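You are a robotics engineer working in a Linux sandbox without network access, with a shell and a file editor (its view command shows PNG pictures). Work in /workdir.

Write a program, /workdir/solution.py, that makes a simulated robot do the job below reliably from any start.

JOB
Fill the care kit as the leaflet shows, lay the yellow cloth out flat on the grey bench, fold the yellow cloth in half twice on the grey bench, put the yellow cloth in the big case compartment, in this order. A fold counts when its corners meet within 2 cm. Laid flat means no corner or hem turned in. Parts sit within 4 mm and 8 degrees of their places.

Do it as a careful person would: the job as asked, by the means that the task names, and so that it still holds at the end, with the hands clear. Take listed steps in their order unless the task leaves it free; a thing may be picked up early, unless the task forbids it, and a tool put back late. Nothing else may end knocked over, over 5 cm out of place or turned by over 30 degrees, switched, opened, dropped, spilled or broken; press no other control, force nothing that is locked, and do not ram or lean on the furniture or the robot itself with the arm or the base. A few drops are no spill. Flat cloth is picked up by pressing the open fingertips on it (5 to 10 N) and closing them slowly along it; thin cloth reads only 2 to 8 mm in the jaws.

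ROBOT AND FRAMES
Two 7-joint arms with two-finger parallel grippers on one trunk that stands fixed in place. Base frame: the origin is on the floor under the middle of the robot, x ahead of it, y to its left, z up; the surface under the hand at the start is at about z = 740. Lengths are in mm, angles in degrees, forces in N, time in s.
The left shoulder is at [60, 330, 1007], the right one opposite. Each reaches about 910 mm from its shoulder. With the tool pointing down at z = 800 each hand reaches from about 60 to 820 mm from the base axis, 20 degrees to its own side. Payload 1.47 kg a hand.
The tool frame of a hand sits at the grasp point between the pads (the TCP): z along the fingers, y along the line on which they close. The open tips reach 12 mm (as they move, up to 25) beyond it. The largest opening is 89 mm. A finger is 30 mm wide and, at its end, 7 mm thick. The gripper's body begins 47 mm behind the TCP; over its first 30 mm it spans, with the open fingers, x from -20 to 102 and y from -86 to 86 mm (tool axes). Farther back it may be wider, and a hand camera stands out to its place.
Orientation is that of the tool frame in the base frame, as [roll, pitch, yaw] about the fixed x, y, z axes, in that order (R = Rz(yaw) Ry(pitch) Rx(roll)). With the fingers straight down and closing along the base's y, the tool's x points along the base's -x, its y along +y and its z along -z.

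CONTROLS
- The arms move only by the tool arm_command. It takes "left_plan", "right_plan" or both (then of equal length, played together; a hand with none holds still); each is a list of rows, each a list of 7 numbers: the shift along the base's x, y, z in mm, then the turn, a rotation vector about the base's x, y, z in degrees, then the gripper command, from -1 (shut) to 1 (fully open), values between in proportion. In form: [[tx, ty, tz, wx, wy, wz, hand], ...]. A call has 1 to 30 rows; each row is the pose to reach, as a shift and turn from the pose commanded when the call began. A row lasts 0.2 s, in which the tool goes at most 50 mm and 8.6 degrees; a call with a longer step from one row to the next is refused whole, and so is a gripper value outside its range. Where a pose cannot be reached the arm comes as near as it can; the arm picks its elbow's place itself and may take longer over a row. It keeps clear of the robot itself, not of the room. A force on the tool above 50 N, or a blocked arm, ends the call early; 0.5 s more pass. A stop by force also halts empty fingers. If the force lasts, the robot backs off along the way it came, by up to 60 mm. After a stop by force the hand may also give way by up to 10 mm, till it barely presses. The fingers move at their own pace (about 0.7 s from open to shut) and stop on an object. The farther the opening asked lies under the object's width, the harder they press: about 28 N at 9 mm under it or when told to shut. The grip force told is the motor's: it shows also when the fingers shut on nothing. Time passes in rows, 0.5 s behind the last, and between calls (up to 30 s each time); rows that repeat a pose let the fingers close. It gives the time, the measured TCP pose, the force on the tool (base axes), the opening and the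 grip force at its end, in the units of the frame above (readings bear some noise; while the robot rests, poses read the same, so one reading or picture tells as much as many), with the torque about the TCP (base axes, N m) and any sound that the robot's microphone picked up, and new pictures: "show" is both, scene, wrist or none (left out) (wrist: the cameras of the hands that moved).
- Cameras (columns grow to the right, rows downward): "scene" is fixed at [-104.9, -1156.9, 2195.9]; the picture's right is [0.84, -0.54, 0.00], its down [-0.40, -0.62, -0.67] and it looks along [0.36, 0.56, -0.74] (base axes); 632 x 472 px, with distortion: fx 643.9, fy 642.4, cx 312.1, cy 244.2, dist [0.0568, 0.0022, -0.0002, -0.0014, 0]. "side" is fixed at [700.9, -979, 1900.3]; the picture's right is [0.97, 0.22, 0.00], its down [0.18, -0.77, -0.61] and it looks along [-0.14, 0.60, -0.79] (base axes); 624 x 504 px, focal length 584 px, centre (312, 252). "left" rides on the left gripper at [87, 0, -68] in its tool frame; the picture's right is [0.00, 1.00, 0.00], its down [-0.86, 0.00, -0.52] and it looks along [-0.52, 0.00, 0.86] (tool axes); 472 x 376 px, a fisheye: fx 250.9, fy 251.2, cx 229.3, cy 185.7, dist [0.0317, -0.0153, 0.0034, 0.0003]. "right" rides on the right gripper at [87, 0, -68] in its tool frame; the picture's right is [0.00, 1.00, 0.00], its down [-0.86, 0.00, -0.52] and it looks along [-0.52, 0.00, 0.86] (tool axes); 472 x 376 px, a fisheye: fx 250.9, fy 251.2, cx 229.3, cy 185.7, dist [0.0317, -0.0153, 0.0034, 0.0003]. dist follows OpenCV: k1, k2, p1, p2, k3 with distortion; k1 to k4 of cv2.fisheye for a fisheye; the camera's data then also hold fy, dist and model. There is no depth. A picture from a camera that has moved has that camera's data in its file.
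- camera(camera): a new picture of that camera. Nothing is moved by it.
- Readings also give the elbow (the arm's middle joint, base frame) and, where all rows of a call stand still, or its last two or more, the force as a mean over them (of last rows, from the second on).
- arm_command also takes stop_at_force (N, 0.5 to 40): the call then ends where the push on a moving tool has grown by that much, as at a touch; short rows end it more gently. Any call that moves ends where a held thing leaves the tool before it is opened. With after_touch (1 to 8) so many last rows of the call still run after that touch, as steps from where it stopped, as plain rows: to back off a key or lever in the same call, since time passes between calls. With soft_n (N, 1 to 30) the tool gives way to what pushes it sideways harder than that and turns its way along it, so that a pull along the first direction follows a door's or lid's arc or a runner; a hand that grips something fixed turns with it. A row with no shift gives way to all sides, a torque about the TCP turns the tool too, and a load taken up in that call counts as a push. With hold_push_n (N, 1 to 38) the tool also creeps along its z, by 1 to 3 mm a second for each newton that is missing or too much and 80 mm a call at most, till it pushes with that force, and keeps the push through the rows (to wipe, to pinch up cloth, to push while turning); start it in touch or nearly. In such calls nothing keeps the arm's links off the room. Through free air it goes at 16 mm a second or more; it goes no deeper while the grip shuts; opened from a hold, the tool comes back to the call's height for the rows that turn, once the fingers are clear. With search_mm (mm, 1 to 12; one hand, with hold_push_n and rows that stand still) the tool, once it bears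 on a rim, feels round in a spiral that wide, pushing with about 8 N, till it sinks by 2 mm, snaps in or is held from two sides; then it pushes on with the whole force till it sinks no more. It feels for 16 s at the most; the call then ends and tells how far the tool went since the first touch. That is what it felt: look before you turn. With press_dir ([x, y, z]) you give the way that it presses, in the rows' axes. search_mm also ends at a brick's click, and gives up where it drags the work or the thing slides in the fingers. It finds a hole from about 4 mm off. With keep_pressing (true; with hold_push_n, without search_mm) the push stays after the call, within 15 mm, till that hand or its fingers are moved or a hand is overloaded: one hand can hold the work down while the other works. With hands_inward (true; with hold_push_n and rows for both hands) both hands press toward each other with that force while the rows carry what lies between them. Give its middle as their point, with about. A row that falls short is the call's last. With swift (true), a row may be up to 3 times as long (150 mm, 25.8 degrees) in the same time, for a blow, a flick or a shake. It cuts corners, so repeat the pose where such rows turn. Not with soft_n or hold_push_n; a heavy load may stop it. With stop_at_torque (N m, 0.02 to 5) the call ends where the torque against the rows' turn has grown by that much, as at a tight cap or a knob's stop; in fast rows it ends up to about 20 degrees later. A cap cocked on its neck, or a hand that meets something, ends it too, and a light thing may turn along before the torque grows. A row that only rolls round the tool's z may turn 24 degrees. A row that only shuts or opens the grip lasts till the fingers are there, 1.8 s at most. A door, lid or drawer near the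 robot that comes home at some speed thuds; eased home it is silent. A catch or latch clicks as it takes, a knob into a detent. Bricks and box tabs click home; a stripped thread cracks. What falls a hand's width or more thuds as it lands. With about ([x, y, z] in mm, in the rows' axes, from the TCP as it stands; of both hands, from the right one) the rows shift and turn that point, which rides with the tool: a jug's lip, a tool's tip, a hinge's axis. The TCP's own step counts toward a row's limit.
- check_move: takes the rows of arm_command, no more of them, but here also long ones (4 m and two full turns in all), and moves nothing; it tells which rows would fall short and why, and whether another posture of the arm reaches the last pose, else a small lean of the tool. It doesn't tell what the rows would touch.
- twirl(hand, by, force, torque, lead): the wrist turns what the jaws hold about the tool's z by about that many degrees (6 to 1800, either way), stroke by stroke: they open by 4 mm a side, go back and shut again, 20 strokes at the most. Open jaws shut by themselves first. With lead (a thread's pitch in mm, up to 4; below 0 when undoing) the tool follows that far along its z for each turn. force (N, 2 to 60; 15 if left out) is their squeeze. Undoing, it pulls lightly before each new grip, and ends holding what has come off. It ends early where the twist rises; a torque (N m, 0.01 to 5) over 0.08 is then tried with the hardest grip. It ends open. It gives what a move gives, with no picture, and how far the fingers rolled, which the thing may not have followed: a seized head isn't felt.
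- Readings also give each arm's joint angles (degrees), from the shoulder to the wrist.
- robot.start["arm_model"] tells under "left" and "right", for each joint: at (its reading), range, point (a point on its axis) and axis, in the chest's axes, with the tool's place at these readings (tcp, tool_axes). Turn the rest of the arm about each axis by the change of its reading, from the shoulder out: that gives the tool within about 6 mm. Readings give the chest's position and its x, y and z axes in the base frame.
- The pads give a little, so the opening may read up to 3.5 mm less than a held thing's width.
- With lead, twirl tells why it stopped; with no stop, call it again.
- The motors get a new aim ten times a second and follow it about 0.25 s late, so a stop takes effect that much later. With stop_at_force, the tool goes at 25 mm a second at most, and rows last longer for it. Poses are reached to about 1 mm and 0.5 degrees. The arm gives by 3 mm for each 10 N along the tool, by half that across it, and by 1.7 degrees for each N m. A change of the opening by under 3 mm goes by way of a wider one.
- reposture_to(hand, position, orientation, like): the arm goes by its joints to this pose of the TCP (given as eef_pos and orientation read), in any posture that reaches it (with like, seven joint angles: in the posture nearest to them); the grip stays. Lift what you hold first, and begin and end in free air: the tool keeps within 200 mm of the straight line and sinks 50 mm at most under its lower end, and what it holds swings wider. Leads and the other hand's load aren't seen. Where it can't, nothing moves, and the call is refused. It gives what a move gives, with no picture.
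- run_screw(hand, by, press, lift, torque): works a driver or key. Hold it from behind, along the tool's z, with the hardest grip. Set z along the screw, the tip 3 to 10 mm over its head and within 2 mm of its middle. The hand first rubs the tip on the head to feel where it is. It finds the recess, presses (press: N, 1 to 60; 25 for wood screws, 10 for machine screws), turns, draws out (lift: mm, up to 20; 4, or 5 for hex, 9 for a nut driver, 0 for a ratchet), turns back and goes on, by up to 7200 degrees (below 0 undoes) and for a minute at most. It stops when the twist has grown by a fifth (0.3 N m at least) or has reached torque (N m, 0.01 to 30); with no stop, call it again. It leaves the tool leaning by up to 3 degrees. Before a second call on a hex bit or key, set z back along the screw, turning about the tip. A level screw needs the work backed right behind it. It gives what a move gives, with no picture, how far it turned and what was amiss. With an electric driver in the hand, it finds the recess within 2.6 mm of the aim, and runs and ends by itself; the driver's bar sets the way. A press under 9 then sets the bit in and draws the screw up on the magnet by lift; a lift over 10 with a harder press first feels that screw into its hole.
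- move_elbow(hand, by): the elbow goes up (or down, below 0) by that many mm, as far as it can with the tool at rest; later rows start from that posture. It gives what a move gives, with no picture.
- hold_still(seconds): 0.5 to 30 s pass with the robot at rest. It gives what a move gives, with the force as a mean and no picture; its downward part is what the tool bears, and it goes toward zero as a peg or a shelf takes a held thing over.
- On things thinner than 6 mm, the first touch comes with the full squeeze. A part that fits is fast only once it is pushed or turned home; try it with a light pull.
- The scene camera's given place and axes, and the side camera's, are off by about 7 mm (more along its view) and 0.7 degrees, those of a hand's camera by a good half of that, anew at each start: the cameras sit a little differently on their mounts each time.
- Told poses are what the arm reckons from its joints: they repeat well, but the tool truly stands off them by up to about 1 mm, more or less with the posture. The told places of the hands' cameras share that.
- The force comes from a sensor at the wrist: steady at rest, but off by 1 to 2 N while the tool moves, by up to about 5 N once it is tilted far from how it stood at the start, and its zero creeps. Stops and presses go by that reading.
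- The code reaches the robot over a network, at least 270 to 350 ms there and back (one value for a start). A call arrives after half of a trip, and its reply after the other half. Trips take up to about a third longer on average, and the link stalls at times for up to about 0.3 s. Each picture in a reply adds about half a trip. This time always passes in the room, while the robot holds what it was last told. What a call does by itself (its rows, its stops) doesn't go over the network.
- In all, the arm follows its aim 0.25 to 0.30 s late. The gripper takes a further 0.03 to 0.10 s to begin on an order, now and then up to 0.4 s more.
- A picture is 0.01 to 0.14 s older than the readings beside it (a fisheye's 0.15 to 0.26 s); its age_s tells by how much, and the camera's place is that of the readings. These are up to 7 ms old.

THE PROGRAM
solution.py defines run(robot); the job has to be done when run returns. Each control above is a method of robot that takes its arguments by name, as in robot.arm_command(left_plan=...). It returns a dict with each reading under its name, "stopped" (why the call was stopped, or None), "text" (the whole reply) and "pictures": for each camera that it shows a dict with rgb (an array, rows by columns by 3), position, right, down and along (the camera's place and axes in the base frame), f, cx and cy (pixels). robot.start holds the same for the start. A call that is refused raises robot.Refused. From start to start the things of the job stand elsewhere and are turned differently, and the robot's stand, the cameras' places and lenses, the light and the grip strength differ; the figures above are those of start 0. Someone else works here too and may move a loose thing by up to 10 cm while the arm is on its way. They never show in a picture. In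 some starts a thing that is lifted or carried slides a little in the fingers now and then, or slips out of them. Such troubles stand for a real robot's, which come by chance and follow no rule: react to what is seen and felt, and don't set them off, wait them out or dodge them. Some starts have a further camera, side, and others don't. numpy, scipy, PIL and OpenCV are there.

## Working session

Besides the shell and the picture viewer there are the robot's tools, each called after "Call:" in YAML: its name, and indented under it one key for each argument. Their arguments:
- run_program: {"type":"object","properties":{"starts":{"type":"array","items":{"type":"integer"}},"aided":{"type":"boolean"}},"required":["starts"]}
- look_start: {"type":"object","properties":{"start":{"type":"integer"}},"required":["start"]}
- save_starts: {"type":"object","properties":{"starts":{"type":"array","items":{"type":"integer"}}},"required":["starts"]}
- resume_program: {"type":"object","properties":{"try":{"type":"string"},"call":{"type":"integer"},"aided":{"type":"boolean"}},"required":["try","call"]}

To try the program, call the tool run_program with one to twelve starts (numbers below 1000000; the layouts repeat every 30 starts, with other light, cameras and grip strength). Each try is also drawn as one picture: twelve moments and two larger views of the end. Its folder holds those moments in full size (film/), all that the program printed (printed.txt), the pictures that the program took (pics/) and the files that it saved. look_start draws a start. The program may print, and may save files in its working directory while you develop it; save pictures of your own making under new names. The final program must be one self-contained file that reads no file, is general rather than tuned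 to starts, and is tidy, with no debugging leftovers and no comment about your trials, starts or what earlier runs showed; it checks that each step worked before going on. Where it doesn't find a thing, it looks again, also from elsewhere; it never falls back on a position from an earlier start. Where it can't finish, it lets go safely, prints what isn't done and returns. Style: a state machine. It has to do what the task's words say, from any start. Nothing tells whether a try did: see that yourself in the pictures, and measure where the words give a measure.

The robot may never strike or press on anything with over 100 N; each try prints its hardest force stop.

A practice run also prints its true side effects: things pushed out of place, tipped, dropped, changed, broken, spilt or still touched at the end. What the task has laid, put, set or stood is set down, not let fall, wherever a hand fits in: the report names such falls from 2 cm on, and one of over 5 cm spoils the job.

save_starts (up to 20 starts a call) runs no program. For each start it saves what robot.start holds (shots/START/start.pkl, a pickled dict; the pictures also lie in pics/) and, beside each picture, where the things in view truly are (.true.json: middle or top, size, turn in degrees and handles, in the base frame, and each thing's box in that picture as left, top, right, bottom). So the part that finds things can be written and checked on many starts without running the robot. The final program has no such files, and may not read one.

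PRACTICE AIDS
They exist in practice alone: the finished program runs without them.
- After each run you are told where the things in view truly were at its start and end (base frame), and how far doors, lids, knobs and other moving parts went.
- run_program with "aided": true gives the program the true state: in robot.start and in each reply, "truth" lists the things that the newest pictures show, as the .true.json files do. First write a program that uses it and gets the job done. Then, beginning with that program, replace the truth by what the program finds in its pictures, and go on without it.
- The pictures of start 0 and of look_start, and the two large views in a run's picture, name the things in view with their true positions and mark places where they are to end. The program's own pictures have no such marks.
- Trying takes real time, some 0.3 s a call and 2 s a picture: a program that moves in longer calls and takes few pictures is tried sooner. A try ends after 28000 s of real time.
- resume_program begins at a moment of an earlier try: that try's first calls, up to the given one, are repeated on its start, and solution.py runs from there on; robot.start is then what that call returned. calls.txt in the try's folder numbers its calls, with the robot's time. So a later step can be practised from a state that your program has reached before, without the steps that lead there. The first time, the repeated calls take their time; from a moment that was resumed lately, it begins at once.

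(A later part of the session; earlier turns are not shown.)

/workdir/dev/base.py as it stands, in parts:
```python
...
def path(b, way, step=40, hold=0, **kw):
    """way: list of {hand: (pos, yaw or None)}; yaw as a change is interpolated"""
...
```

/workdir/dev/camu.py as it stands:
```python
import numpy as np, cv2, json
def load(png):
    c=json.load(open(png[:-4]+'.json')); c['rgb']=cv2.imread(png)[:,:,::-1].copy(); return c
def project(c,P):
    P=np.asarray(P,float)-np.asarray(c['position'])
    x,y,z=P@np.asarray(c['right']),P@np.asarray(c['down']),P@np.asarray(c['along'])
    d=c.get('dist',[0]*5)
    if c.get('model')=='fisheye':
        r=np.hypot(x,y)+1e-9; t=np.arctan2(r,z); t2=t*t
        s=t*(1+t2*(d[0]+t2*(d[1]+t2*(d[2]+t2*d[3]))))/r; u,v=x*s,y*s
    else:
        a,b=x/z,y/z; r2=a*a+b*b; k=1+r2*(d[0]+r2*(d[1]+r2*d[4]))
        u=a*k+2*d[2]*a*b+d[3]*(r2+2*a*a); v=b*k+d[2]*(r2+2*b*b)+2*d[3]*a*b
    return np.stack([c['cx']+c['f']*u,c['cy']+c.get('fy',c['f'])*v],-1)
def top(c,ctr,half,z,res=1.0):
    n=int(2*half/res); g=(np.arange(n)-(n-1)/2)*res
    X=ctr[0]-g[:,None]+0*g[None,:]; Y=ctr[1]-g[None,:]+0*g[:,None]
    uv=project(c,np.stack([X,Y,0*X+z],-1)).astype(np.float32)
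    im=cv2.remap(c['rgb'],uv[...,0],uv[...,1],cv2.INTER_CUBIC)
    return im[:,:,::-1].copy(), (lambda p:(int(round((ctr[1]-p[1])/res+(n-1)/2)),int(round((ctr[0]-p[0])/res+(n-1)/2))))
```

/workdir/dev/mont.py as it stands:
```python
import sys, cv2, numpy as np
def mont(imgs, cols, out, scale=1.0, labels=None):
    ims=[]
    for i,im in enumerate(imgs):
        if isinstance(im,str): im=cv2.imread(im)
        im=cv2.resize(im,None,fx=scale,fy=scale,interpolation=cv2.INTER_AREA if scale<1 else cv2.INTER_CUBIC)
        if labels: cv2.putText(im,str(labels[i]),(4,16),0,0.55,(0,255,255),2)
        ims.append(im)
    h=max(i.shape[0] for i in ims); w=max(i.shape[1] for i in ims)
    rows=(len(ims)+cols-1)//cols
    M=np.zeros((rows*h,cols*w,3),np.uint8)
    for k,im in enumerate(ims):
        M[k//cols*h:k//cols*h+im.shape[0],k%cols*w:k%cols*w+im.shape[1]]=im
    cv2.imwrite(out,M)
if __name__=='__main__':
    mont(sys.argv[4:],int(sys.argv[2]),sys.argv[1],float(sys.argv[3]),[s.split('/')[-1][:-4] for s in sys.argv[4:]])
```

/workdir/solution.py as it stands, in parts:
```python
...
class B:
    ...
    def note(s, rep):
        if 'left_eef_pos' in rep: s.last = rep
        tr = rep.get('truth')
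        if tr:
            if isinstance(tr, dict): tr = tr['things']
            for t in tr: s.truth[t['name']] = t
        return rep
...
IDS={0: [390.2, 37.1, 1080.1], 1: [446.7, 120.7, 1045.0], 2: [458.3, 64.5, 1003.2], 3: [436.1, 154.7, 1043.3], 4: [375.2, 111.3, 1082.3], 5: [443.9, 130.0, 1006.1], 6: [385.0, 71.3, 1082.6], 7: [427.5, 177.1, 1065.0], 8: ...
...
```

View /workdir/v/a.png

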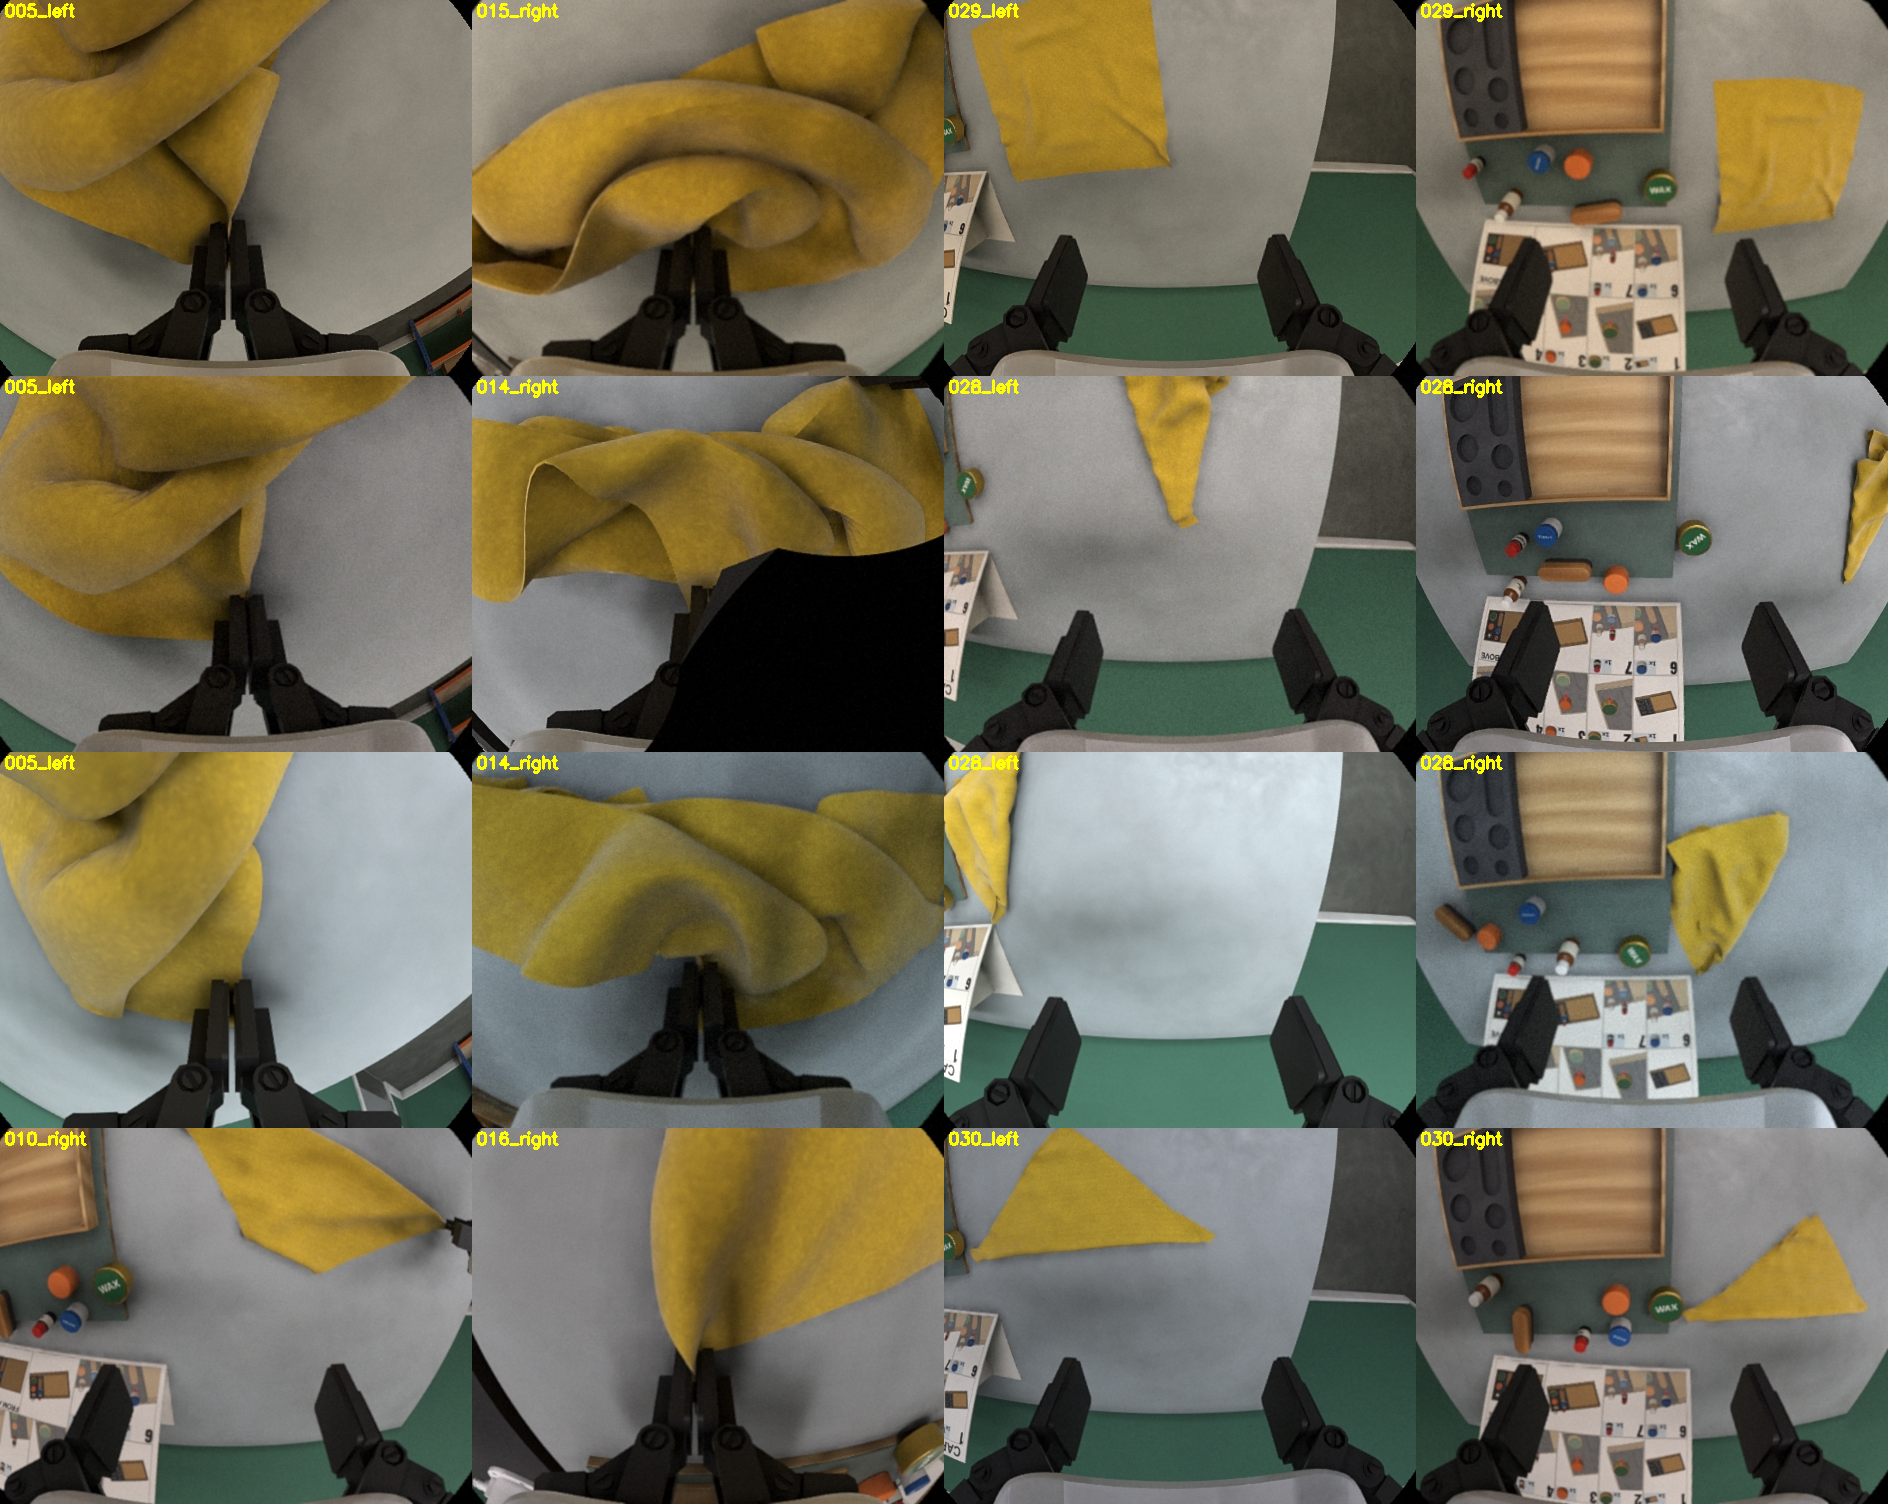

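```bash
cd /workdir; cut -c1-420 runs/005_start13/calls.txt | sed -n 8,14p; python3 - <<'E'
import sys; sys.path.insert(0,'/workdir/dev')
from camu import *; from mont import mont
ims=[]
for n in ('001','002','003'):
    c=load(f'/workdir/runs/003_start6/pics/{n}_right.png')
    c['rgb']=np.clip((c['rgb']/255.)**0.7*330,0,255).astype(np.uint8)
    im,px=top(c,(343,-455),115,771,0.37)
    for x in range(243,444,50):
        for y in range(-550,-349,50): cv2.drawMarker(im,px((x,y)),(0,0,255),0,8)
    ims.append(im)
mont(ims,3,'/workdir/v/a.png',1.0)
E
```

```text
8 27.1 s camera
9 28.9 s arm_command
10 30.1 s arm_command
11 40.8 s arm_command
12 48.9 s arm_command
13 50.8 s arm_command
14 51.2 s camera
```

View /workdir/v/a.png

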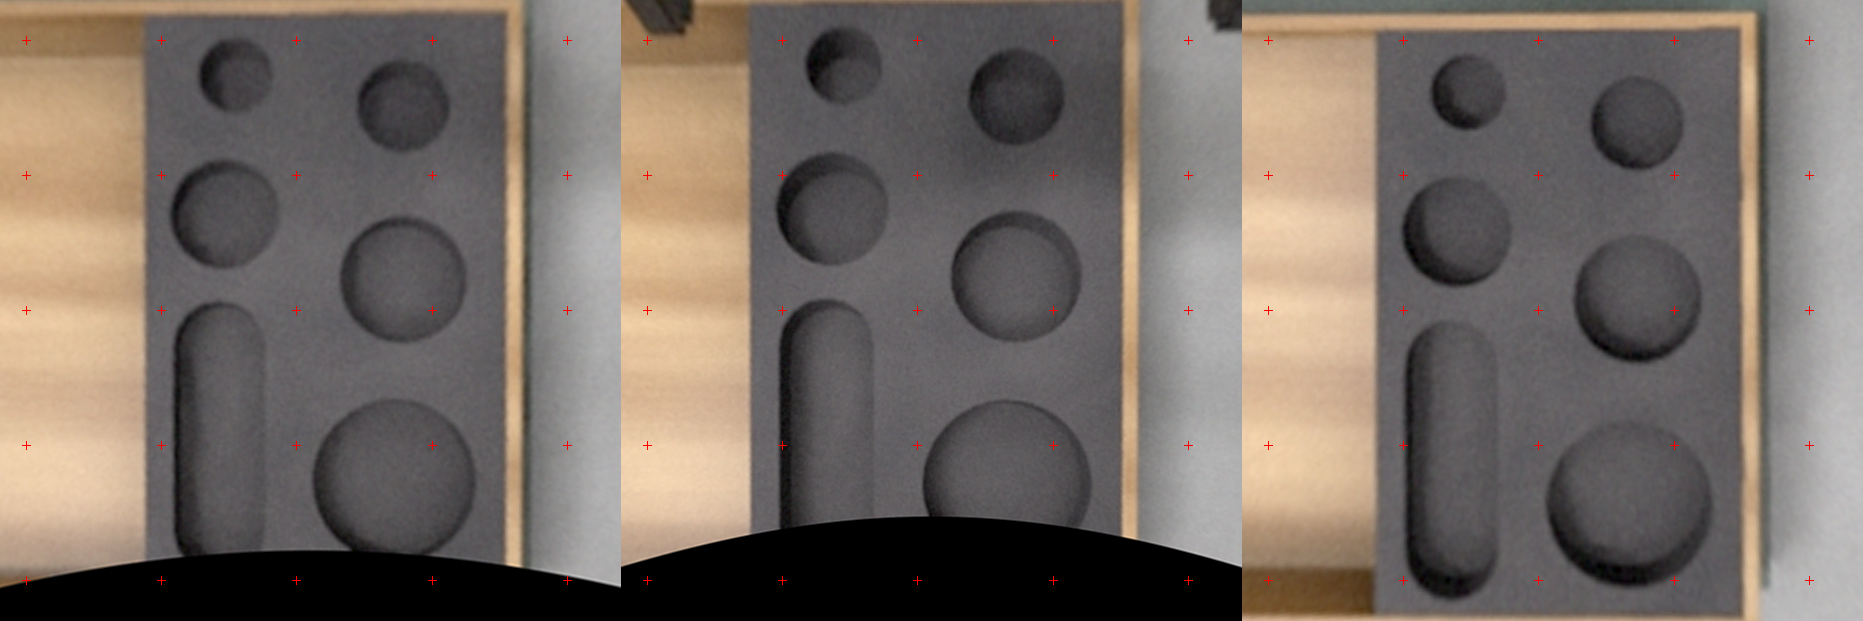

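```bash
cd /workdir; python3 - <<'E'
import pickle
for i in range(30):
    s=pickle.load(open(f'/workdir/shots/{i}/start.pkl','rb'))
    print(i,[int(v) for v in s['left_joint angles']],[int(v) for v in s['right_joint angles']],[round(v) for v in s['left_orientation']],[round(v) for v in s['right_orientation']], {k:(p['rgb'].shape[:2],p['f'],p.get('model')) for k,p in s['pictures'].items() if k in('left','right')} if i<5 else (s['pictures']['right']['f'],s['pictures']['right']['rgb'].shape[1]))
E
```

```text
0 [33, -7, 7, 106, 1, 80, -139] [75, -39, -44, 126, -26, 84, -138] [-180, 0, -180] [180, 0, -180] {'right': ((376, 472), 250.9, 'fisheye'), 'left': ((376, 472), 250.9, 'fisheye')}
1 [52, -8, -22, 112, -3, 75, -148] [-44, -14, -2, 109, 0, 84, 133] [-180, 0, -180] [180, 0, 180] {'right': ((376, 472), 250.9, 'fisheye'), 'left': ((376, 472), 250.9, 'fisheye')}
2 [28, 0, 4, 110, 0, 69, -146] [-101, -25, 84, 103, 26, 79, 158] [180, 0, -180] [180, 0, 180] {'right': ((376, 472), 250.9, 'fisheye'), 'left': ((376, 472), 250.9, 'fisheye')}
3 [40, -12, -13, 117, -3, 75, -152] [82, -24, -50, 123, -19, 73, -139] [-180, 0, 180] [-180, 0, -180] {'right': ((376, 472), 250.9, 'fisheye'), 'left': ((376, 472), 250.9, 'fisheye')}
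4 [60, -20, -21, 116, -7, 82, -138] [106, -37, -85, 100, -36, 84, -153] [180, 0, 180] [180, 0, 180] {'right': ((376, 472), 250.9, 'fisheye'), 'left': ((376, 472), 250.9, 'fisheye')}
5 [44, -8, -16, 119, -2, 68, -150] [83, -21, -51, 122, -17, 72, -140] [180, 0, -180] [180, 0, 180] (250.9, 472)
6 [33, -12, 4, 111, 0, 81, -142] [75, -42, -40, 119, -25, 95, -139] [-180, 0, 180] [180, 0, 180] (250.9, 472)
7 [39, -16, -14, 117, -4, 78, -153] [83, -21, -51, 123, -17, 71, -140] [-180, 0, 180] [180, 0, -180] (250.9, 472)
8 [77, -26, -57, 122, -23, 73, -150] [-26, 7, -15, 95, 2, 77, 137] [180, 0, 180] [180, 0, 180] (250.9, 472)
9 [44, -17, -7, 117, -2, 80, -142] [-34, -16, -18, 121, -5, 73, 129] [180, 0, 180] [180, 0, 180] (250.9, 472)
10 [37, -22, -15, 123, -6, 78, -156] [-52, -15, 8, 113, 2, 81, 135] [-180, 0, -180] [-180, 0, -180] (250.9, 472)
11 [37, -22, -16, 128, -6, 73, -155] [86, -21, -50, 112, -16, 81, -140] [-180, 0, -180] [180, 0, -180] (250.9, 472)
12 [37, -20, -15, 119, -5, 81, -155] [83, -20, -50, 117, -15, 75, -141] [180, 0, 180] [-180, 0, 180] (250.9, 472)
13 [27, -3, 3, 114, 0, 69, -149] [-100, -20, 75, 100, 20, 85, 152] [180, 0, -180] [-180, 0, 180] (250.9, 472)
14 [50, -15, -11, 117, -3, 77, -140] [75, -40, -43, 123, -26, 88, -138] [180, 0, -180] [180, 0, 180] (250.9, 472)
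15 [51, -8, -22, 117, -3, 70, -149] [-49, -15, -2, 120, 0, 75, 128] [180, 0, -180] [180, 0, -180] (250.9, 472)
16 [32, -9, 6, 110, 1, 79, -140] [75, -42, -41, 122, -26, 91, -139] [180, 0, -180] [-180, 0, -180] (250.9, 472)
17 [27, -7, 1, 111, 0, 76, -151] [77, -24, -66, 118, -23, 73, -160] [-180, 0, -180] [-180, 0, -180] (250.9, 472)
18 [38, -18, -14, 115, -4, 82, -154] [-26, 8, -14, 88, 2, 84, 139] [180, 0, 180] [-180, 0, 180] (250.9, 472)
19 [37, -20, -15, 121, -5, 78, -155] [76, -21, -62, 120, -20, 71, -157] [180, 0, 180] [-180, 0, -180] (250.9, 472)
20 [90, -28, -66, 118, -26, 75, -145] [-53, -15, 8, 120, 2, 75, 133] [180, 0, -180] [-180, 0, 180] (250.9, 472)
21 [40, -12, -13, 116, -2, 75, -152] [78, -34, -43, 118, -23, 88, -139] [180, 0, -180] [-180, 0, 180] (250.9, 472)
22 [61, -26, -23, 119, -9, 85, -138] [85, -24, -50, 117, -18, 79, -139] [-180, 0, -180] [180, 0, -180] (250.9, 472)
23 [60, -19, -20, 114, -6, 83, -138] [-54, -15, 7, 112, 2, 82, 132] [180, 0, 180] [180, 0, 180] (250.9, 472)
24 [22, -4, 2, 116, 0, 68, -155] [-83, 42, 103, 112, -41, 82, -148] [-180, 0, 180] [180, 0, 180] (250.9, 472)
25 [38, -19, -14, 119, -5, 80, -155] [80, -32, -46, 120, -22, 83, -138] [180, 0, 180] [-180, 0, 180] (250.9, 472)
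26 [38, -16, -13, 116, -3, 79, -153] [86, -20, -51, 114, -16, 79, -140] [-180, 0, -180] [180, 0, -180] (250.9, 472)
27 [32, -6, 8, 102, 0, 83, -138] [61, -40, -39, 128, -24, 85, -148] [180, 0, -180] [180, 0, 180] (250.9, 472)
28 [61, -24, -22, 117, -9, 85, -138] [-12, -17, -31, 110, -9, 85, 138] [-180, 0, 180] [-180, 0, -180] (250.9, 472)
29 [27, -4, 2, 108, 0, 76, -149] [73, -42, -42, 126, -27, 87, -138] [-180, 0, -180] [-180, 0, 180] (250.9, 472)
```

```bash
cd /workdir; which gcc cc g++ clang; python3 -c "import numba" ; python3 -c "import torch"; python3 -c "import sklearn"; python3 -c "import matplotlib"; mkdir -p src; cat > src/a_geometry.py <<'E'
import time

import cv2
import numpy as np
from scipy import ndimage, optimize
from scipy.spatial.transform import Rotation

# Lengths are in mm, angles in degrees, forces in N; places are in the base frame.
BENCH_Z = 740.0
HANDS = ("left", "right")
UP = np.array([0.0, 0.0, 1.0])
FULLY_OPEN = 88.8


class Trouble(Exception):
    """A step did not work; the state that began it decides what comes next."""


# ------------------------------------------------------------------ geometry

def vec(*parts):
    return np.hstack(parts).astype(float)


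def norm(v):
    return np.linalg.norm(v, axis=-1)


def unit(v):
    v = np.asarray(v, float)
    return v / np.maximum(norm(v), 1e-9)[..., None]


def turn(rotation_vector):
    return Rotation.from_rotvec(rotation_vector, degrees=True).as_matrix()


def turn_vector(matrix):
    return Rotation.from_matrix(matrix).as_rotvec(degrees=True)


def swing(a, b):
    """The shortest turn that takes direction a to direction b."""
    axis = np.cross(a, b)
    return turn(unit(axis) * np.degrees(np.arctan2(norm(axis), np.dot(a, b))))


def angle_between(a, b):
    return np.degrees(np.arccos(np.clip(np.sum(unit(a) * unit(b), axis=-1), -1, 1)))


def bearing(v):
    return np.degrees(np.arctan2(v[1], v[0]))


def toward(angle):
    return np.array([np.cos(np.radians(angle)), np.sin(np.radians(angle))])


def wrap(angle, period=360.0):
    return (angle + period / 2) % period - period / 2


def down(yaw, lean=(0.0, 0.0)):
    """Tool axes with the fingers down. The camera rides on the side opposite to the yaw's
    direction; the fingertips are swung along the level vector lean by its length in degrees."""
    return turn([lean[1], -lean[0], 0]) @ turn([0, 0, yaw]) @ np.diag([-1.0, 1.0, -1.0])


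def yaw_and_lean(axes):
    lean = swing(-UP, axes[:, 2])
    about = turn_vector(lean)
    return bearing(-(lean.T @ axes)[:, 0]), np.array([-about[1], about[0]])


def tip_reach(opening):
    """How far the fingertips stand out beyond the TCP."""
    return float(np.interp(opening, [0, 15, 30, 50, 70, 89], [25.0, 25.5, 25.1, 23.2, 19.1, 12.5]))
E
cat > src/b_motion.py <<'E'


# ---------------------------------------------------------------------- arms

class ArmModel:
    """Kinematics of one arm, to tell beforehand what it can reach."""

    def __init__(self, start, hand):
        model = start["arm_model"][hand]
        chest, axes = np.array(start["chest position"]), np.array(start["chest axes"]).T
        self.at = np.array(model["at"])
        self.low, self.high = np.array(model["range"]).T
        self.points = chest + np.array(model["point"]) @ axes.T
        self.axes = np.array(model["axis"]) @ axes.T
        self.tcp = chest + axes @ model["tcp"]
        self.tool = axes @ np.array(model["tool_axes"]).T
        self.shoulder = self.points[0]
        self.side = 1.0 if hand == "left" else -1.0

    def forward(self, joints):
        """The TCP, the tool's axes, and each joint's point and axis."""
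        total, shift, points, axes = np.eye(3), np.zeros(3), [], []
        for point, axis, own in zip(self.points, self.axes, turn(self.axes * (joints - self.at)[:, None])):
            points.append(total @ point + shift)
            axes.append(total @ axis)
            total = total @ own
            shift = points[-1] - total @ point
        return total @ self.tcp + shift, total @ self.tool, np.array(points), np.array(axes)

    def solve(self, place, tool, joints, margin=4.0):
        """Joint angles near the given ones for a pose, with the elbow kept up; None if out of reach."""
        joints = np.array(joints, float)
        for _ in range(40):
            tcp, now, points, axes = self.forward(joints)
            miss = vec((place - tcp) / 5, turn_vector(tool @ now.T))
            if norm(miss) < 0.2:
                return joints
            jacobian = np.vstack([np.cross(axes, tcp - points).T * np.radians(1) / 5, axes.T])
            inverse = jacobian.T @ np.linalg.inv(jacobian @ jacobian.T + 0.02 * np.eye(6))
            step = inverse @ miss
            joints = np.clip(joints + step * min(1.0, 20 / np.abs(step).max()), self.low + margin, self.high - margin)
        return None

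    def heading(self, place):
        return bearing(place[:2] - self.shoulder[:2])

    def posture(self, place, tool):
        """The elbow-up posture for a pose, or None."""
        wrist = place - 247 * tool[:, 2]
        twist = (yaw_and_lean(tool)[0] - self.heading(wrist)) % 360
        seed = [-self.side * self.heading(wrist), 10, 0, 100, 0, 70, self.side * np.clip(twist - 180, -165, 165)]
        return self.solve(place, tool, seed)


class Arms:
    """Moves the hands through absolute poses and keeps the newest readings."""

    def __init__(self, robot):
        self.robot = robot
        self.readings = robot.start
        self.model = {hand: ArmModel(robot.start, hand) for hand in HANDS}
        self.asked = {hand: FULLY_OPEN if self.opening(hand) > 85 else 0.0 for hand in HANDS}

    def place(self, hand):
        return np.array(self.readings[hand + "_eef_pos"], float)

    def tool(self, hand):
        return Rotation.from_euler("xyz", self.readings[hand + "_orientation"], degrees=True).as_matrix()

    def opening(self, hand):
        return self.readings[hand + "_width"]

    def force(self, hand):
        return np.array(self.readings[hand + "_force"], float)

    def joints(self, hand):
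        return np.array(self.readings[hand + "_joint angles"], float)

    def call(self, control, **arguments):
        try:
            reply = getattr(self.robot, control)(**arguments)
        except self.robot.Refused as refusal:
            raise Trouble(f"{control} was refused: {refusal}")
        if "left_eef_pos" in reply:
            self.readings = reply
        return reply

    def grip_value(self, hand):
        return float(np.clip(2 * self.asked[hand] / FULLY_OPEN - 1, -1, 1))

    def present_pose(self, hand):
        """Place, yaw and lean, the yaw counted as the last joint is wound."""
        model, place, tool = self.model[hand], self.place(hand), self.tool(hand)
        yaw, lean = yaw_and_lean(tool)
        wound = model.heading(place - 247 * tool[:, 2]) + 180 + model.side * self.joints(hand)[6]
        return vec(place, wound + wrap(yaw - wound), lean)

    def wound_pose(self, hand, place, tool, before):
        """The same for a pose to come: the yaw is wound so that the last joint stays in its range."""
        if tool is None:
            return vec(place, before[3:])
        yaw, lean = yaw_and_lean(tool)
        heading = self.model[hand].heading(np.asarray(place) - 247 * tool[:, 2])
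        near = before[3] + wrap(yaw - before[3])
        return vec(place, near if -12 < near - heading < 372 else heading + (yaw - heading) % 360, lean)

    def move(self, step=45.0, wait=0, turn_step=8.0, **options):
        """Takes left and/or right through lists of (place, tool axes or None), leg by leg together.
        Returns why it stopped early, or None."""
        legs = {hand: options.pop(hand) for hand in HANDS if hand in options}
        poses = {hand: [self.present_pose(hand)] for hand in legs}
        for leg in zip(*legs.values()):
            ends = {hand: self.wound_pose(hand, *goal, poses[hand][-1]) for hand, goal in zip(legs, leg)}
            changes = [ends[hand] - poses[hand][-1] for hand in legs]
            count = int(np.ceil(max(max(norm(c[:3]) / step, (abs(c[3]) + norm(c[4:])) / turn_step, 1) for c in changes)))
            for hand in legs:
                poses[hand] += list(np.linspace(poses[hand][-1], ends[hand], count + 1)[1:])
        todo = {hand: poses[hand][1:] + poses[hand][-1:] * wait for hand in legs}
        while any(todo.values()):
            plans = {hand: self.rows_for(hand, todo[hand][:30]) for hand in legs}
            count = min(len(rows) for rows in plans.values())
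            reply = self.call("arm_command", **{hand + "_plan": plans[hand][:count] for hand in legs}, **options)
            if reply["stopped"]:
                return reply["stopped"]
            for hand in legs:
                if norm(self.place(hand) - todo[hand][count - 1][:3]) > 12 or "out of reach" in reply["text"]:
                    return f"the {hand} hand fell short"
                todo[hand] = todo[hand][count:]
        return None

    def rows_for(self, hand, poses):
        place, tool, yaw = self.place(hand), self.tool(hand), self.present_pose(hand)[3]
        rows = []
        for pose in poses:
            if abs(pose[3] - yaw) > 165:
                break
            rows.append([*map(float, pose[:3] - place), *map(float, turn_vector(down(pose[3], pose[4:]) @ tool.T)),
                         self.grip_value(hand)])
        return rows

    def go(self, **legs_and_options):
        """Like move, for ways that have to be gone to their end."""
        stopped = self.move(**legs_and_options)
        if stopped:
            raise Trouble(stopped)

    def set_fingers(self, openings, steps=1, lead_in=0, **options):
        """Brings the fingers of some hands to these openings in some even steps, with the arms at rest."""
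        plans = {}
        for hand, opening in openings.items():
            first = self.asked[hand] if self.asked[hand] > self.opening(hand) - 2 else self.opening(hand)
            plans[hand + "_plan"] = [[0] * 6 + [self.grip_value(hand)]] * lead_in
            for self.asked[hand] in np.linspace(first, opening, steps + 1)[1:]:
                plans[hand + "_plan"].append([0] * 6 + [self.grip_value(hand)])
            plans[hand + "_plan"].append([0] * 6 + [self.grip_value(hand)])
        return self.call("arm_command", **plans, **options)

    def reposture(self, hand, place, tool):
        """Brings an arm into its elbow-up posture; both ends have to lie in free air."""
        like = self.model[hand].posture(place, tool)
        if like is None:
            raise Trouble(f"the {hand} arm has no posture for {np.round(place)}")
        self.call("reposture_to", hand=hand, position=list(map(float, place)), like=list(map(float, like)),
                  orientation=list(map(float, Rotation.from_matrix(tool).as_euler("xyz", degrees=True))))
E
python3 - <<'E'
import pickle
ids={}
for i in range(30):
    s=pickle.load(open(f'/workdir/shots/{i}/start.pkl','rb')); ids[i]=s['left_eef_pos']
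open('/workdir/dev/log.py','w').write(f"\nIDS={ids}\n"+'''
import pickle, builtins
def which(robot): return min(IDS,key=lambda i: np.linalg.norm(np.subtract(IDS[i],robot.start['left_eef_pos'])))
LOG = open('log.txt', 'w'); TRUTH = {}; SHOTS = []
def log(*a): print(*a, file=LOG, flush=True)
def note(rep):
    for t in rep.get('truth') or []: TRUTH[t['name']] = t
    for name, p in (rep.get('pictures') or {}).items():
        SHOTS.append(dict(name=name, pic=p, truth=rep.get('truth'), readings={k: v for k, v in (rep if 'left_eef_pos' in rep else LAST[0]).items() if k not in ('pictures', 'truth')}))
LAST = [None]
class Spy:
    def __init__(s, robot):
        s._r = robot; s.start = robot.start; s.Refused = robot.Refused; s.n = 0; LAST[0] = robot.start; note(robot.start)
    def __getattr__(s, name):
        def f(**k):
            t = time.time(); s.n += 1
            try: rep = getattr(s._r, name)(**k)
            except s.Refused as e:
                log('  #', s.n, name, 'REFUSED', e); raise
            note(rep)
            hs = [h for h in HANDS if h + '_plan' in k or k.get('hand') == h]
            if 'left_eef_pos' in rep: LAST[0] = rep
            extra = [l for l in rep['text'].split('\\n') if 'reach' in l or 'sound' in l or 'heard' in l or 'short' in l]
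            log(f"  #{s.n} [{rep.get('clock')} r{time.time()-t:.0f}] {name[:7]}", k.get('camera', ''), f'shot{len(SHOTS)-1}' if rep.get('pictures') else '', *[f"{h[0].upper()} {rep[h+'_eef_pos']} y{yaw_and_lean(Rotation.from_euler('xyz', rep[h+'_orientation'], degrees=True).as_matrix())[0]:.0f} j7 {rep[h+'_joint angles'][6]:.0f} w{rep[h+'_width']} F{rep[h+'_force']}" for h in hs if h + '_eef_pos' in rep], (rep['stopped'] or '')[:75], *extra)
            return rep
        return f
def dump(): pickle.dump(SHOTS, open('shots.pkl', 'wb'))
''')
E
cat > dev/e4.py <<'E'

def cloth(a, cam='side'):
    a.call('camera', camera=cam); t = TRUTH['yellow cloth']; log('CLOTH', t['own_corners'], t['lies_open'], t['top_z'])
    return np.array(t['own_corners'])
def run(robot):
    a = Arms(Spy(robot)); h = 'left'
    for hand in HANDS:
        m = a.model[hand]; log(m.forward(a.joints(hand))[0], a.place(hand))
    c = cloth(a)
    p = c[1][:2] + [50, 0]
    a.asked[h] = 0
    a.go(left=[(vec(p, 800), down(0)), (vec(p, 769), None)])
    a.call('arm_command', left_plan=[[0]*6+[-1]]*3 + [[-4*k, 3*k, 0, 0, 0, 0, -1] for k in range(1, 9)], hold_push_n=3, show='wrist')
    a.go(left=[(a.place(h) + [0, 0, 100], None)], show='wrist')
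    c = cloth(a)
    p = c[1][:2] + [50, -5]
    a.asked[h] = 30
    a.go(left=[(vec(p, 800), down(0)), (vec(p, 769), None)])
    a.set_fingers({h: 0}, steps=3, lead_in=3, hold_push_n=2.5, show='wrist')
    a.move(left=[(a.place(h) + [0, 0, 100], None)], show='wrist')
    c = cloth(a)
    dump()
E
cat src/a_*.py src/b_*.py dev/log.py dev/e4.py > solution.py; tail -3 runs/005_start6/calls.txt; python3 - <<'E'
import pickle,numpy as np,time
exec(open('/workdir/solution.py').read().split('IDS=')[0])
s=pickle.load(open('/workdir/shots/24/start.pkl','rb')); s2=pickle.load(open('/workdir/shots/13/start.pkl','rb'))
for h in HANDS:
    m=ArmModel(s,h); t,R,_,_=m.forward(np.array(s2[h+'_joint angles'])); print(t,s2[h+'_eef_pos'],R.round(2).tolist())
    t0=time.time(); print(m.posture(vec(450,m.side*200,900),down(-m.side*90)).round(),time.time()-t0)
m=ArmModel(s,'right')
for z in (765,850,950,1100):
  for lean in (0,15,30):
    print(z,lean,max(r for r in range(600,900,5) if m.posture(vec(60+r,-330,z),down(90,(lean,0))) is not None),end='; ')
  print()
print(yaw_and_lean(down(40,(20,-10))), down(0,(20,0))[:,2])
E
```

```text
24 64.5 s camera
25 65.2 s check_move
26 65.6 s check_move
[ 453.15202527   95.29697639 1008.59671541] [453.0, 95.2, 1008.0] [[-1.0, -0.0, -0.0], [-0.0, 1.0, 0.0], [0.0, 0.0, -1.0]]
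[ 18.  -6.   0. 135.   0.  51. 108.] 0.00165557861328125
[ 513.79742659 -422.35594111 1084.58626619] [513.8, -422.4, 1084.4] [[-1.0, 0.0, 0.0], [0.0, 1.0, -0.0], [-0.0, -0.0, -1.0]]
[ 18.  -6.  -0. 135.   0.  51. 108.] 0.0008673667907714844
765 0 725; 765 15 785; 765 30 835; 
850 0 720; 850 15 780; 850 30 835; 
950 0 695; 950 15 765; 950 30 825; 
1100 0 630; 1100 15 705; 1100 30 780; 
(np.float64(40.00000000000001), array([ 20., -10.])) [ 0.34202014  0.         -0.93969262]which: no gcc in (/usr/local/sbin:/usr/local/bin:/usr/sbin:/usr/bin:/sbin:/bin)
which: no cc in (/usr/local/sbin:/usr/local/bin:/usr/sbin:/usr/bin:/sbin:/bin)
which: no g++ in (/usr/local/sbin:/usr/local/bin:/usr/sbin:/usr/bin:/sbin:/bin)
which: no clang in (/usr/local/sbin:/usr/local/bin:/usr/sbin:/usr/bin:/sbin:/bin)
Traceback (most recent call last):
  File "<string>", line 1, in <module>
    import numba
ModuleNotFoundError: No module named 'numba'
Traceback (most recent call last):
  File "<string>", line 1, in <module>
    import torch
ModuleNotFoundError: No module named 'torch'
Traceback (most recent call last):
  File "<string>", line 1, in <module>
    import sklearn
ModuleNotFoundError: No module named 'sklearn'
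Traceback (most recent call last):
  File "<string>", line 1, in <module>
    import matplotlib
ModuleNotFoundError: No module named 'matplotlib'
```

Call:
resume_program:
  try: "runs/005_start6"
  call: 24
  aided: true

```text
start 6: the program ran to its end; ended at 90 s after 9 calls; force stops 0; side effects: none; picture: runs/006_start6/film.png
truly, at the start (base frame, mm): wax tin middle [528.0, -167.0, 765.0], turned 108.0 degrees; round sponge middle [522.0, -251.0, 767.0], turned -178.0 degrees; oil bottle middle [486.0, -462.0, 790.0], turned 59.0 degrees; grease tub middle [581.0, -248.0, 770.0], turned 63.0 degrees; paint bottle middle [591.0, -313.0, 777.0], turned -32.0 degrees; saddle brush middle [577.0, -424.0, 768.0], turned -14.0 degrees; yellow cloth middle [458.0, 273.0, 758.0], its own corners [[339.0, 258.0, 741.0], [446.0, 262.0, 741.0], [582.0, 349.0, 741.0], [474.0, 198.0, 741.0]], 24% lying open; grey bench top [585.0, -150.0, 740.0], turned -90.0 degrees; big case compartment top [343.0, -287.0, 757.0], turned -90.0 degrees; care kit work board middle [415.0, -350.0, 746.0], turned -90.0 degrees; care kit case middle [343.0, -350.0, 767.0], turned -90.0 degrees
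truly, at the end (base frame, mm): wax tin middle [533.0, -173.0, 765.0], turned 99.0 degrees; round sponge middle [522.0, -251.0, 767.0], turned -178.0 degrees; oil bottle middle [486.0, -462.0, 790.0], turned 59.0 degrees; grease tub middle [581.0, -248.0, 770.0], turned 63.0 degrees; paint bottle middle [591.0, -313.0, 777.0], turned -32.0 degrees; saddle brush middle [577.0, -424.0, 768.0], turned -14.0 degrees; yellow cloth middle [476.0, 92.0, 742.0], its own corners [[514.0, -133.0, 744.0], [338.0, 104.0, 743.0], [545.0, 316.0, 744.0], [346.0, 86.0, 741.0]], 48% lying open; grey bench top [585.0, -150.0, 740.0], turned -90.0 degrees; big case compartment top [343.0, -287.0, 757.0], turned -90.0 degrees; care kit work board middle [415.0, -350.0, 746.0], turned -90.0 degrees; care kit case middle [343.0, -350.0, 767.0], turned -90.0 degrees; care kit leaflet middle [774.0, -333.0, 873.0], turned -95.0 degrees
```

```bash
cd /workdir; ls runs/006_start6; cat runs/006_start6/log.txt; python3 dev/mont.py v/a.png 4 1.0 $(ls runs/006_start6/pics/*_left.png | tail -4)
```

```text
calls.txt
film
film.png
log.txt
pics
printed.txt
shots.pkl
solution.py
[ 553.13353164  240.57228069 1049.98609515] [ 553.3  239.9 1050.1]
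[ 422.63344786 -210.5310695  1050.13108079] [ 422.8 -210.3 1050.1]
  #1 [None r2] camera side shot1 
CLOTH [[561.0, -144.0, 744.0], [373.0, 81.0, 743.0], [553.0, 306.0, 742.0], [381.0, 62.0, 741.0]] 0.48 754.0
  #2 [68.3 r6] arm_com   L [422.6, 80.8, 768.6] y-0 j7 -142 w0.0 F[0.3, -0.3, 0.3] 
  #3 [71.5 r14] arm_com  shot2 L [391.2, 105.2, 766.5] y-0 j7 -143 w0.0 F[1.1, -0.9, 3.2] 
  #4 [73.2 r7] arm_com  shot3 L [390.2, 105.7, 864.6] y-0 j7 -147 w0.0 F[0.3, -0.2, 0.2] 
  #5 [None r2] camera side shot4 
CLOTH [[519.0, -133.0, 744.0], [341.0, 108.0, 743.0], [553.0, 316.0, 743.0], [348.0, 88.0, 741.0]] 0.49 754.0
  #6 [75.6 r3] arm_com   L [391.3, 102.6, 769.9] y-0 j7 -143 w30.1 F[0.3, -0.5, 0.2] 
  #7 [87.7 r45] arm_com  shot5 L [391.8, 102.6, 766.5] y-0 j7 -143 w0.7 F[0.6, -0.1, 2.8] 
  #8 [89.5 r7] arm_com  shot6 L [390.9, 103.0, 865.5] y-0 j7 -147 w0.3 F[0.0, -0.6, 0.0] 
  #9 [None r1] camera side shot7 
CLOTH [[514.0, -133.0, 744.0], [338.0, 104.0, 743.0], [545.0, 316.0, 744.0], [346.0, 86.0, 741.0]] 0.48 754.0
```

View /workdir/v/a.png

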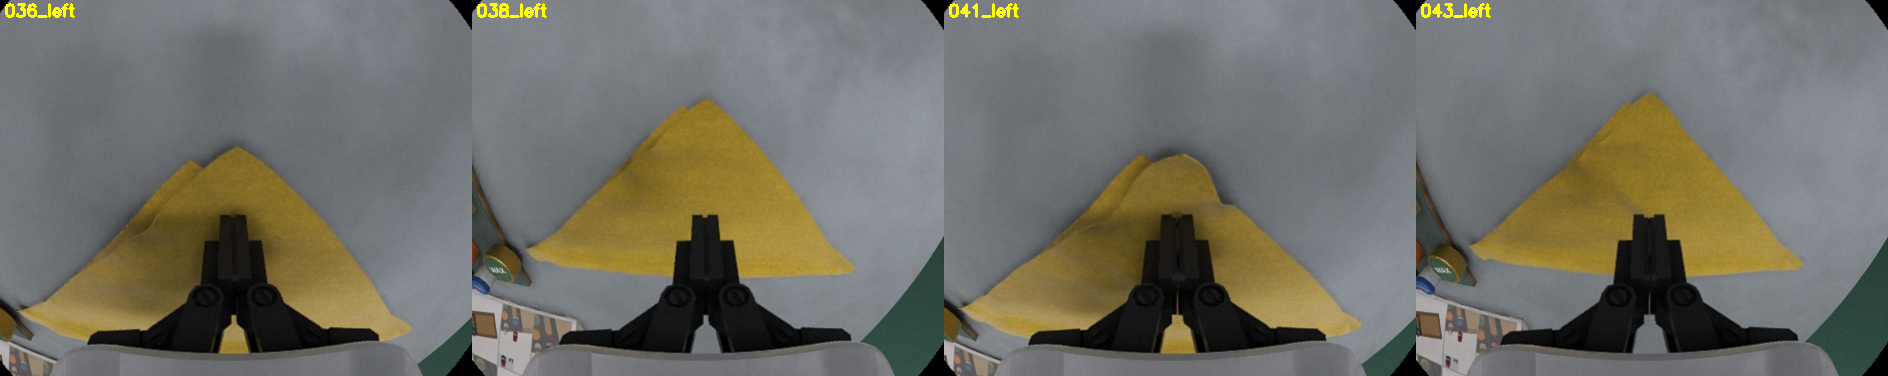

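```bash
cd /workdir; cat > dev/e5.py <<'E'

def run(robot):
    a = Arms(Spy(robot))
    cx, cy = TRUTH['care kit case']['centre'][:2]
    a.reposture('right', vec(400, -250, 1000), down(90))
    log(a.readings['text'])
    a.reposture('left', vec(420, 160, 900), down(0))
    a.go(right=[(vec(420, -150, 980), down(90, (0, 55)))], show='wrist')
    a.asked['left'] = 33
    a.go(left=[(vec(420, 160, 900), down(90))]); a.call('camera', camera='right')
    a.set_fingers({'left': 88.8}); a.call('camera', camera='right')
    a.asked['right'] = 0
    a.go(right=[(vec(420, -250, 980), down(90))])
    for name, (dx, dy) in dict(foam=(-10, -103), wax=(-62, -130), sponge=(8, -130), oil=(68, -130), brush=(-50, -68), grease=(31, -68), floor=(0, 60)).items():
        if name in ('oil', ): continue
        a.go(right=[(vec(cx + dx, cy + dy, 825), down(0) if name != 'x' else None), (vec(cx + dx, cy + dy, 812), None)])
        a.move(right=[(vec(cx + dx, cy + dy, 770), None)], step=3, stop_at_force=3)
        log(name, a.place('right')[2] - 25)
        a.go(right=[(vec(cx + dx, cy + dy, 825), None)])
    for p, t in [((0, -60, 950), down(0, (-25, 0))), ((-20, -100, 930), down(90)), ((-30, -90, 930), down(180)), ((0, -110, 930), down(270))]:
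        a.asked['right'] = 88.8
        a.go(right=[(vec(cx, cy, 0) + p, t)], wait=1, show='wrist')
    dump()
E
cat src/a_*.py src/b_*.py dev/log.py dev/e5.py > solution.py
```

```text
(no output)
```

Call:
run_program:
  starts: [24]
  aided: true

```text
start 24: the program ran to its end; ended at 66 s after 30 calls; force stops 0; side effects: none; picture: runs/007_start24/film.png
truly, at the start (base frame, mm): wax tin middle [570.0, -134.0, 753.0], turned -48.0 degrees; round sponge middle [644.0, -263.0, 767.0], turned 75.0 degrees; oil bottle middle [669.0, -464.0, 778.0], turned -173.0 degrees; grease tub middle [551.0, -366.0, 770.0], turned -96.0 degrees; paint bottle middle [569.0, -425.0, 777.0], turned -123.0 degrees; saddle brush middle [623.0, -350.0, 768.0], turned -90.0 degrees; yellow cloth middle [535.0, 198.0, 760.0], its own corners [[416.0, 183.0, 741.0], [525.0, 190.0, 741.0], [621.0, 301.0, 741.0], [529.0, 127.0, 741.0]], 26% lying open; grey bench top [635.0, -150.0, 740.0], turned -90.0 degrees; big case compartment top [393.0, -287.0, 757.0], turned -90.0 degrees; care kit work board middle [465.0, -350.0, 746.0], turned -90.0 degrees; care kit case middle [393.0, -350.0, 767.0], turned -90.0 degrees; care kit leaflet middle [810.0, -355.0, 873.0], turned -90.0 degrees
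truly, at the end (base frame, mm): wax tin middle [570.0, -134.0, 753.0], turned -48.0 degrees; round sponge middle [644.0, -263.0, 767.0], turned 75.0 degrees; oil bottle middle [669.0, -464.0, 778.0], turned -173.0 degrees; grease tub middle [551.0, -366.0, 770.0], turned -96.0 degrees; paint bottle middle [569.0, -425.0, 777.0], turned -123.0 degrees; saddle brush middle [623.0, -350.0, 768.0], turned -90.0 degrees; yellow cloth middle [535.0, 198.0, 760.0], its own corners [[416.0, 183.0, 741.0], [525.0, 190.0, 741.0], [621.0, 301.0, 741.0], [529.0, 127.0, 741.0]], 26% lying open; grey bench top [635.0, -150.0, 740.0], turned -90.0 degrees; big case compartment top [393.0, -287.0, 757.0], turned -90.0 degrees; care kit case middle [393.0, -350.0, 767.0], turned -90.0 degrees; care kit work board middle [465.0, -350.0, 746.0], turned -90.0 degrees; care kit leaflet middle [810.0, -355.0, 873.0], turned -90.0 degrees
```

```bash
cd /workdir; grep -vE '^(left_|chest|right_[fwgo])' runs/007_start24/log.txt | cut -c1-150| grep -vE '^  #(1[0-9]|2[0-5]) '; python3 - <<'E'
import sys,pickle; sys.path.insert(0,'/workdir/dev')
from camu import *; from mont import mont
S=pickle.load(open('/workdir/runs/007_start24/shots.pkl','rb'))
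ims=[]
for k in (4,5,6):
    c=S[k]['pic']; c=dict(c); c['rgb']=np.clip((c['rgb']/255.)**0.6*255,0,255).astype(np.uint8); p=np.array(S[k]['readings']['left_eef_pos'])
    res=0.6; gx=np.arange(-150,150,res); gz=np.arange(330,-40,-res)
    P=np.stack([p[0]+gx[None,:]+0*gz[:,None],p[1]+0*gx[None,:]+0*gz[:,None],p[2]+gz[:,None]+0*gx[None,:]],-1)
    uv=project(c,P).astype(np.float32); im=cv2.remap(c['rgb'],uv[...,0],uv[...,1],cv2.INTER_CUBIC)[:,:,::-1].copy()
    for x in range(-150,150,50):
        for z in range(0,330,50): cv2.drawMarker(im,(int((x+150)/res),int((330-z)/res)),(0,0,255),0,8)
    ims.append(im)
mont(ims,3,'/workdir/v/a.png',1.0)
E
```

```text
  #1 [5.8 r8] repostu   R [399.6, -250.0, 999.6] y90 j7 104 w88.8 F[-0.7, 0.0, 0.0] 
clock: 5.8
right_eef_pos: [399.6, -250.0, 999.6]
right_joint angles: [14.4, -24.7, -0.9, 135.4, -0.6, 69.4, 103.9]
right_elbow: [-12.0, -349.0, 1295.0]
  #2 [7.4 r3] repostu   L [420.2, 160.3, 899.7] y-0 j7 -155 w88.8 F[-0.1, -0.2, 0.1] 
  #3 [9.7 r5] arm_com  shot4 R [420.1, -150.3, 980.6] y90 j7 61 w88.8 F[-0.5, 0.1, 0.1] 
  #4 [13.1 r5] arm_com   L [419.9, 159.8, 899.8] y90 j7 -66 w32.9 F[-0.3, -0.2, 0.0] 
  #5 [None r2] camera right shot5 
  #6 [15.3 r2] arm_com   L [419.9, 159.9, 899.7] y90 j7 -66 w88.8 F[-0.1, 0.0, -0.1] 
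  #7 [None r2] camera right shot6 
  #8 [18.0 r3] arm_com   R [420.5, -250.4, 980.3] y90 j7 103 w0.0 F[-0.5, 0.0, -0.1] 
  #9 [21.4 r6] arm_com   R [382.7, -453.0, 811.5] y0 j7 160 w0.0 F[0.3, -0.4, 0.4] 
foam 781.7
wax 769.5
sponge 769.6
brush 769.2
grease 769.5
floor 756.5
  #26 [51.6 r3] arm_com   R [393.3, -290.3, 824.8] y-0 j7 166 w0.0 F[-0.6, 0.1, 0.0] 
  #27 [53.7 r4] arm_com  shot7 R [392.9, -409.3, 949.9] y-0 j7 168 w88.8 F[-0.1, -0.1, 0.2] 
  #28 [58.1 r7] arm_com  shot8 R [373.0, -450.2, 930.7] y90 j7 58 w88.8 F[-0.2, 0.0, 0.1] 
  #29 [61.8 r7] arm_com  shot9 R [362.7, -440.4, 929.3] y-180 j7 -25 w88.8 F[-0.8, -0.2, 0.2] 
  #30 [65.5 r7] arm_com  shot10 R [393.2, -460.0, 929.7] y-90 j7 -110 w88.8 F[-0.3, -0.2, 0.2] 
```

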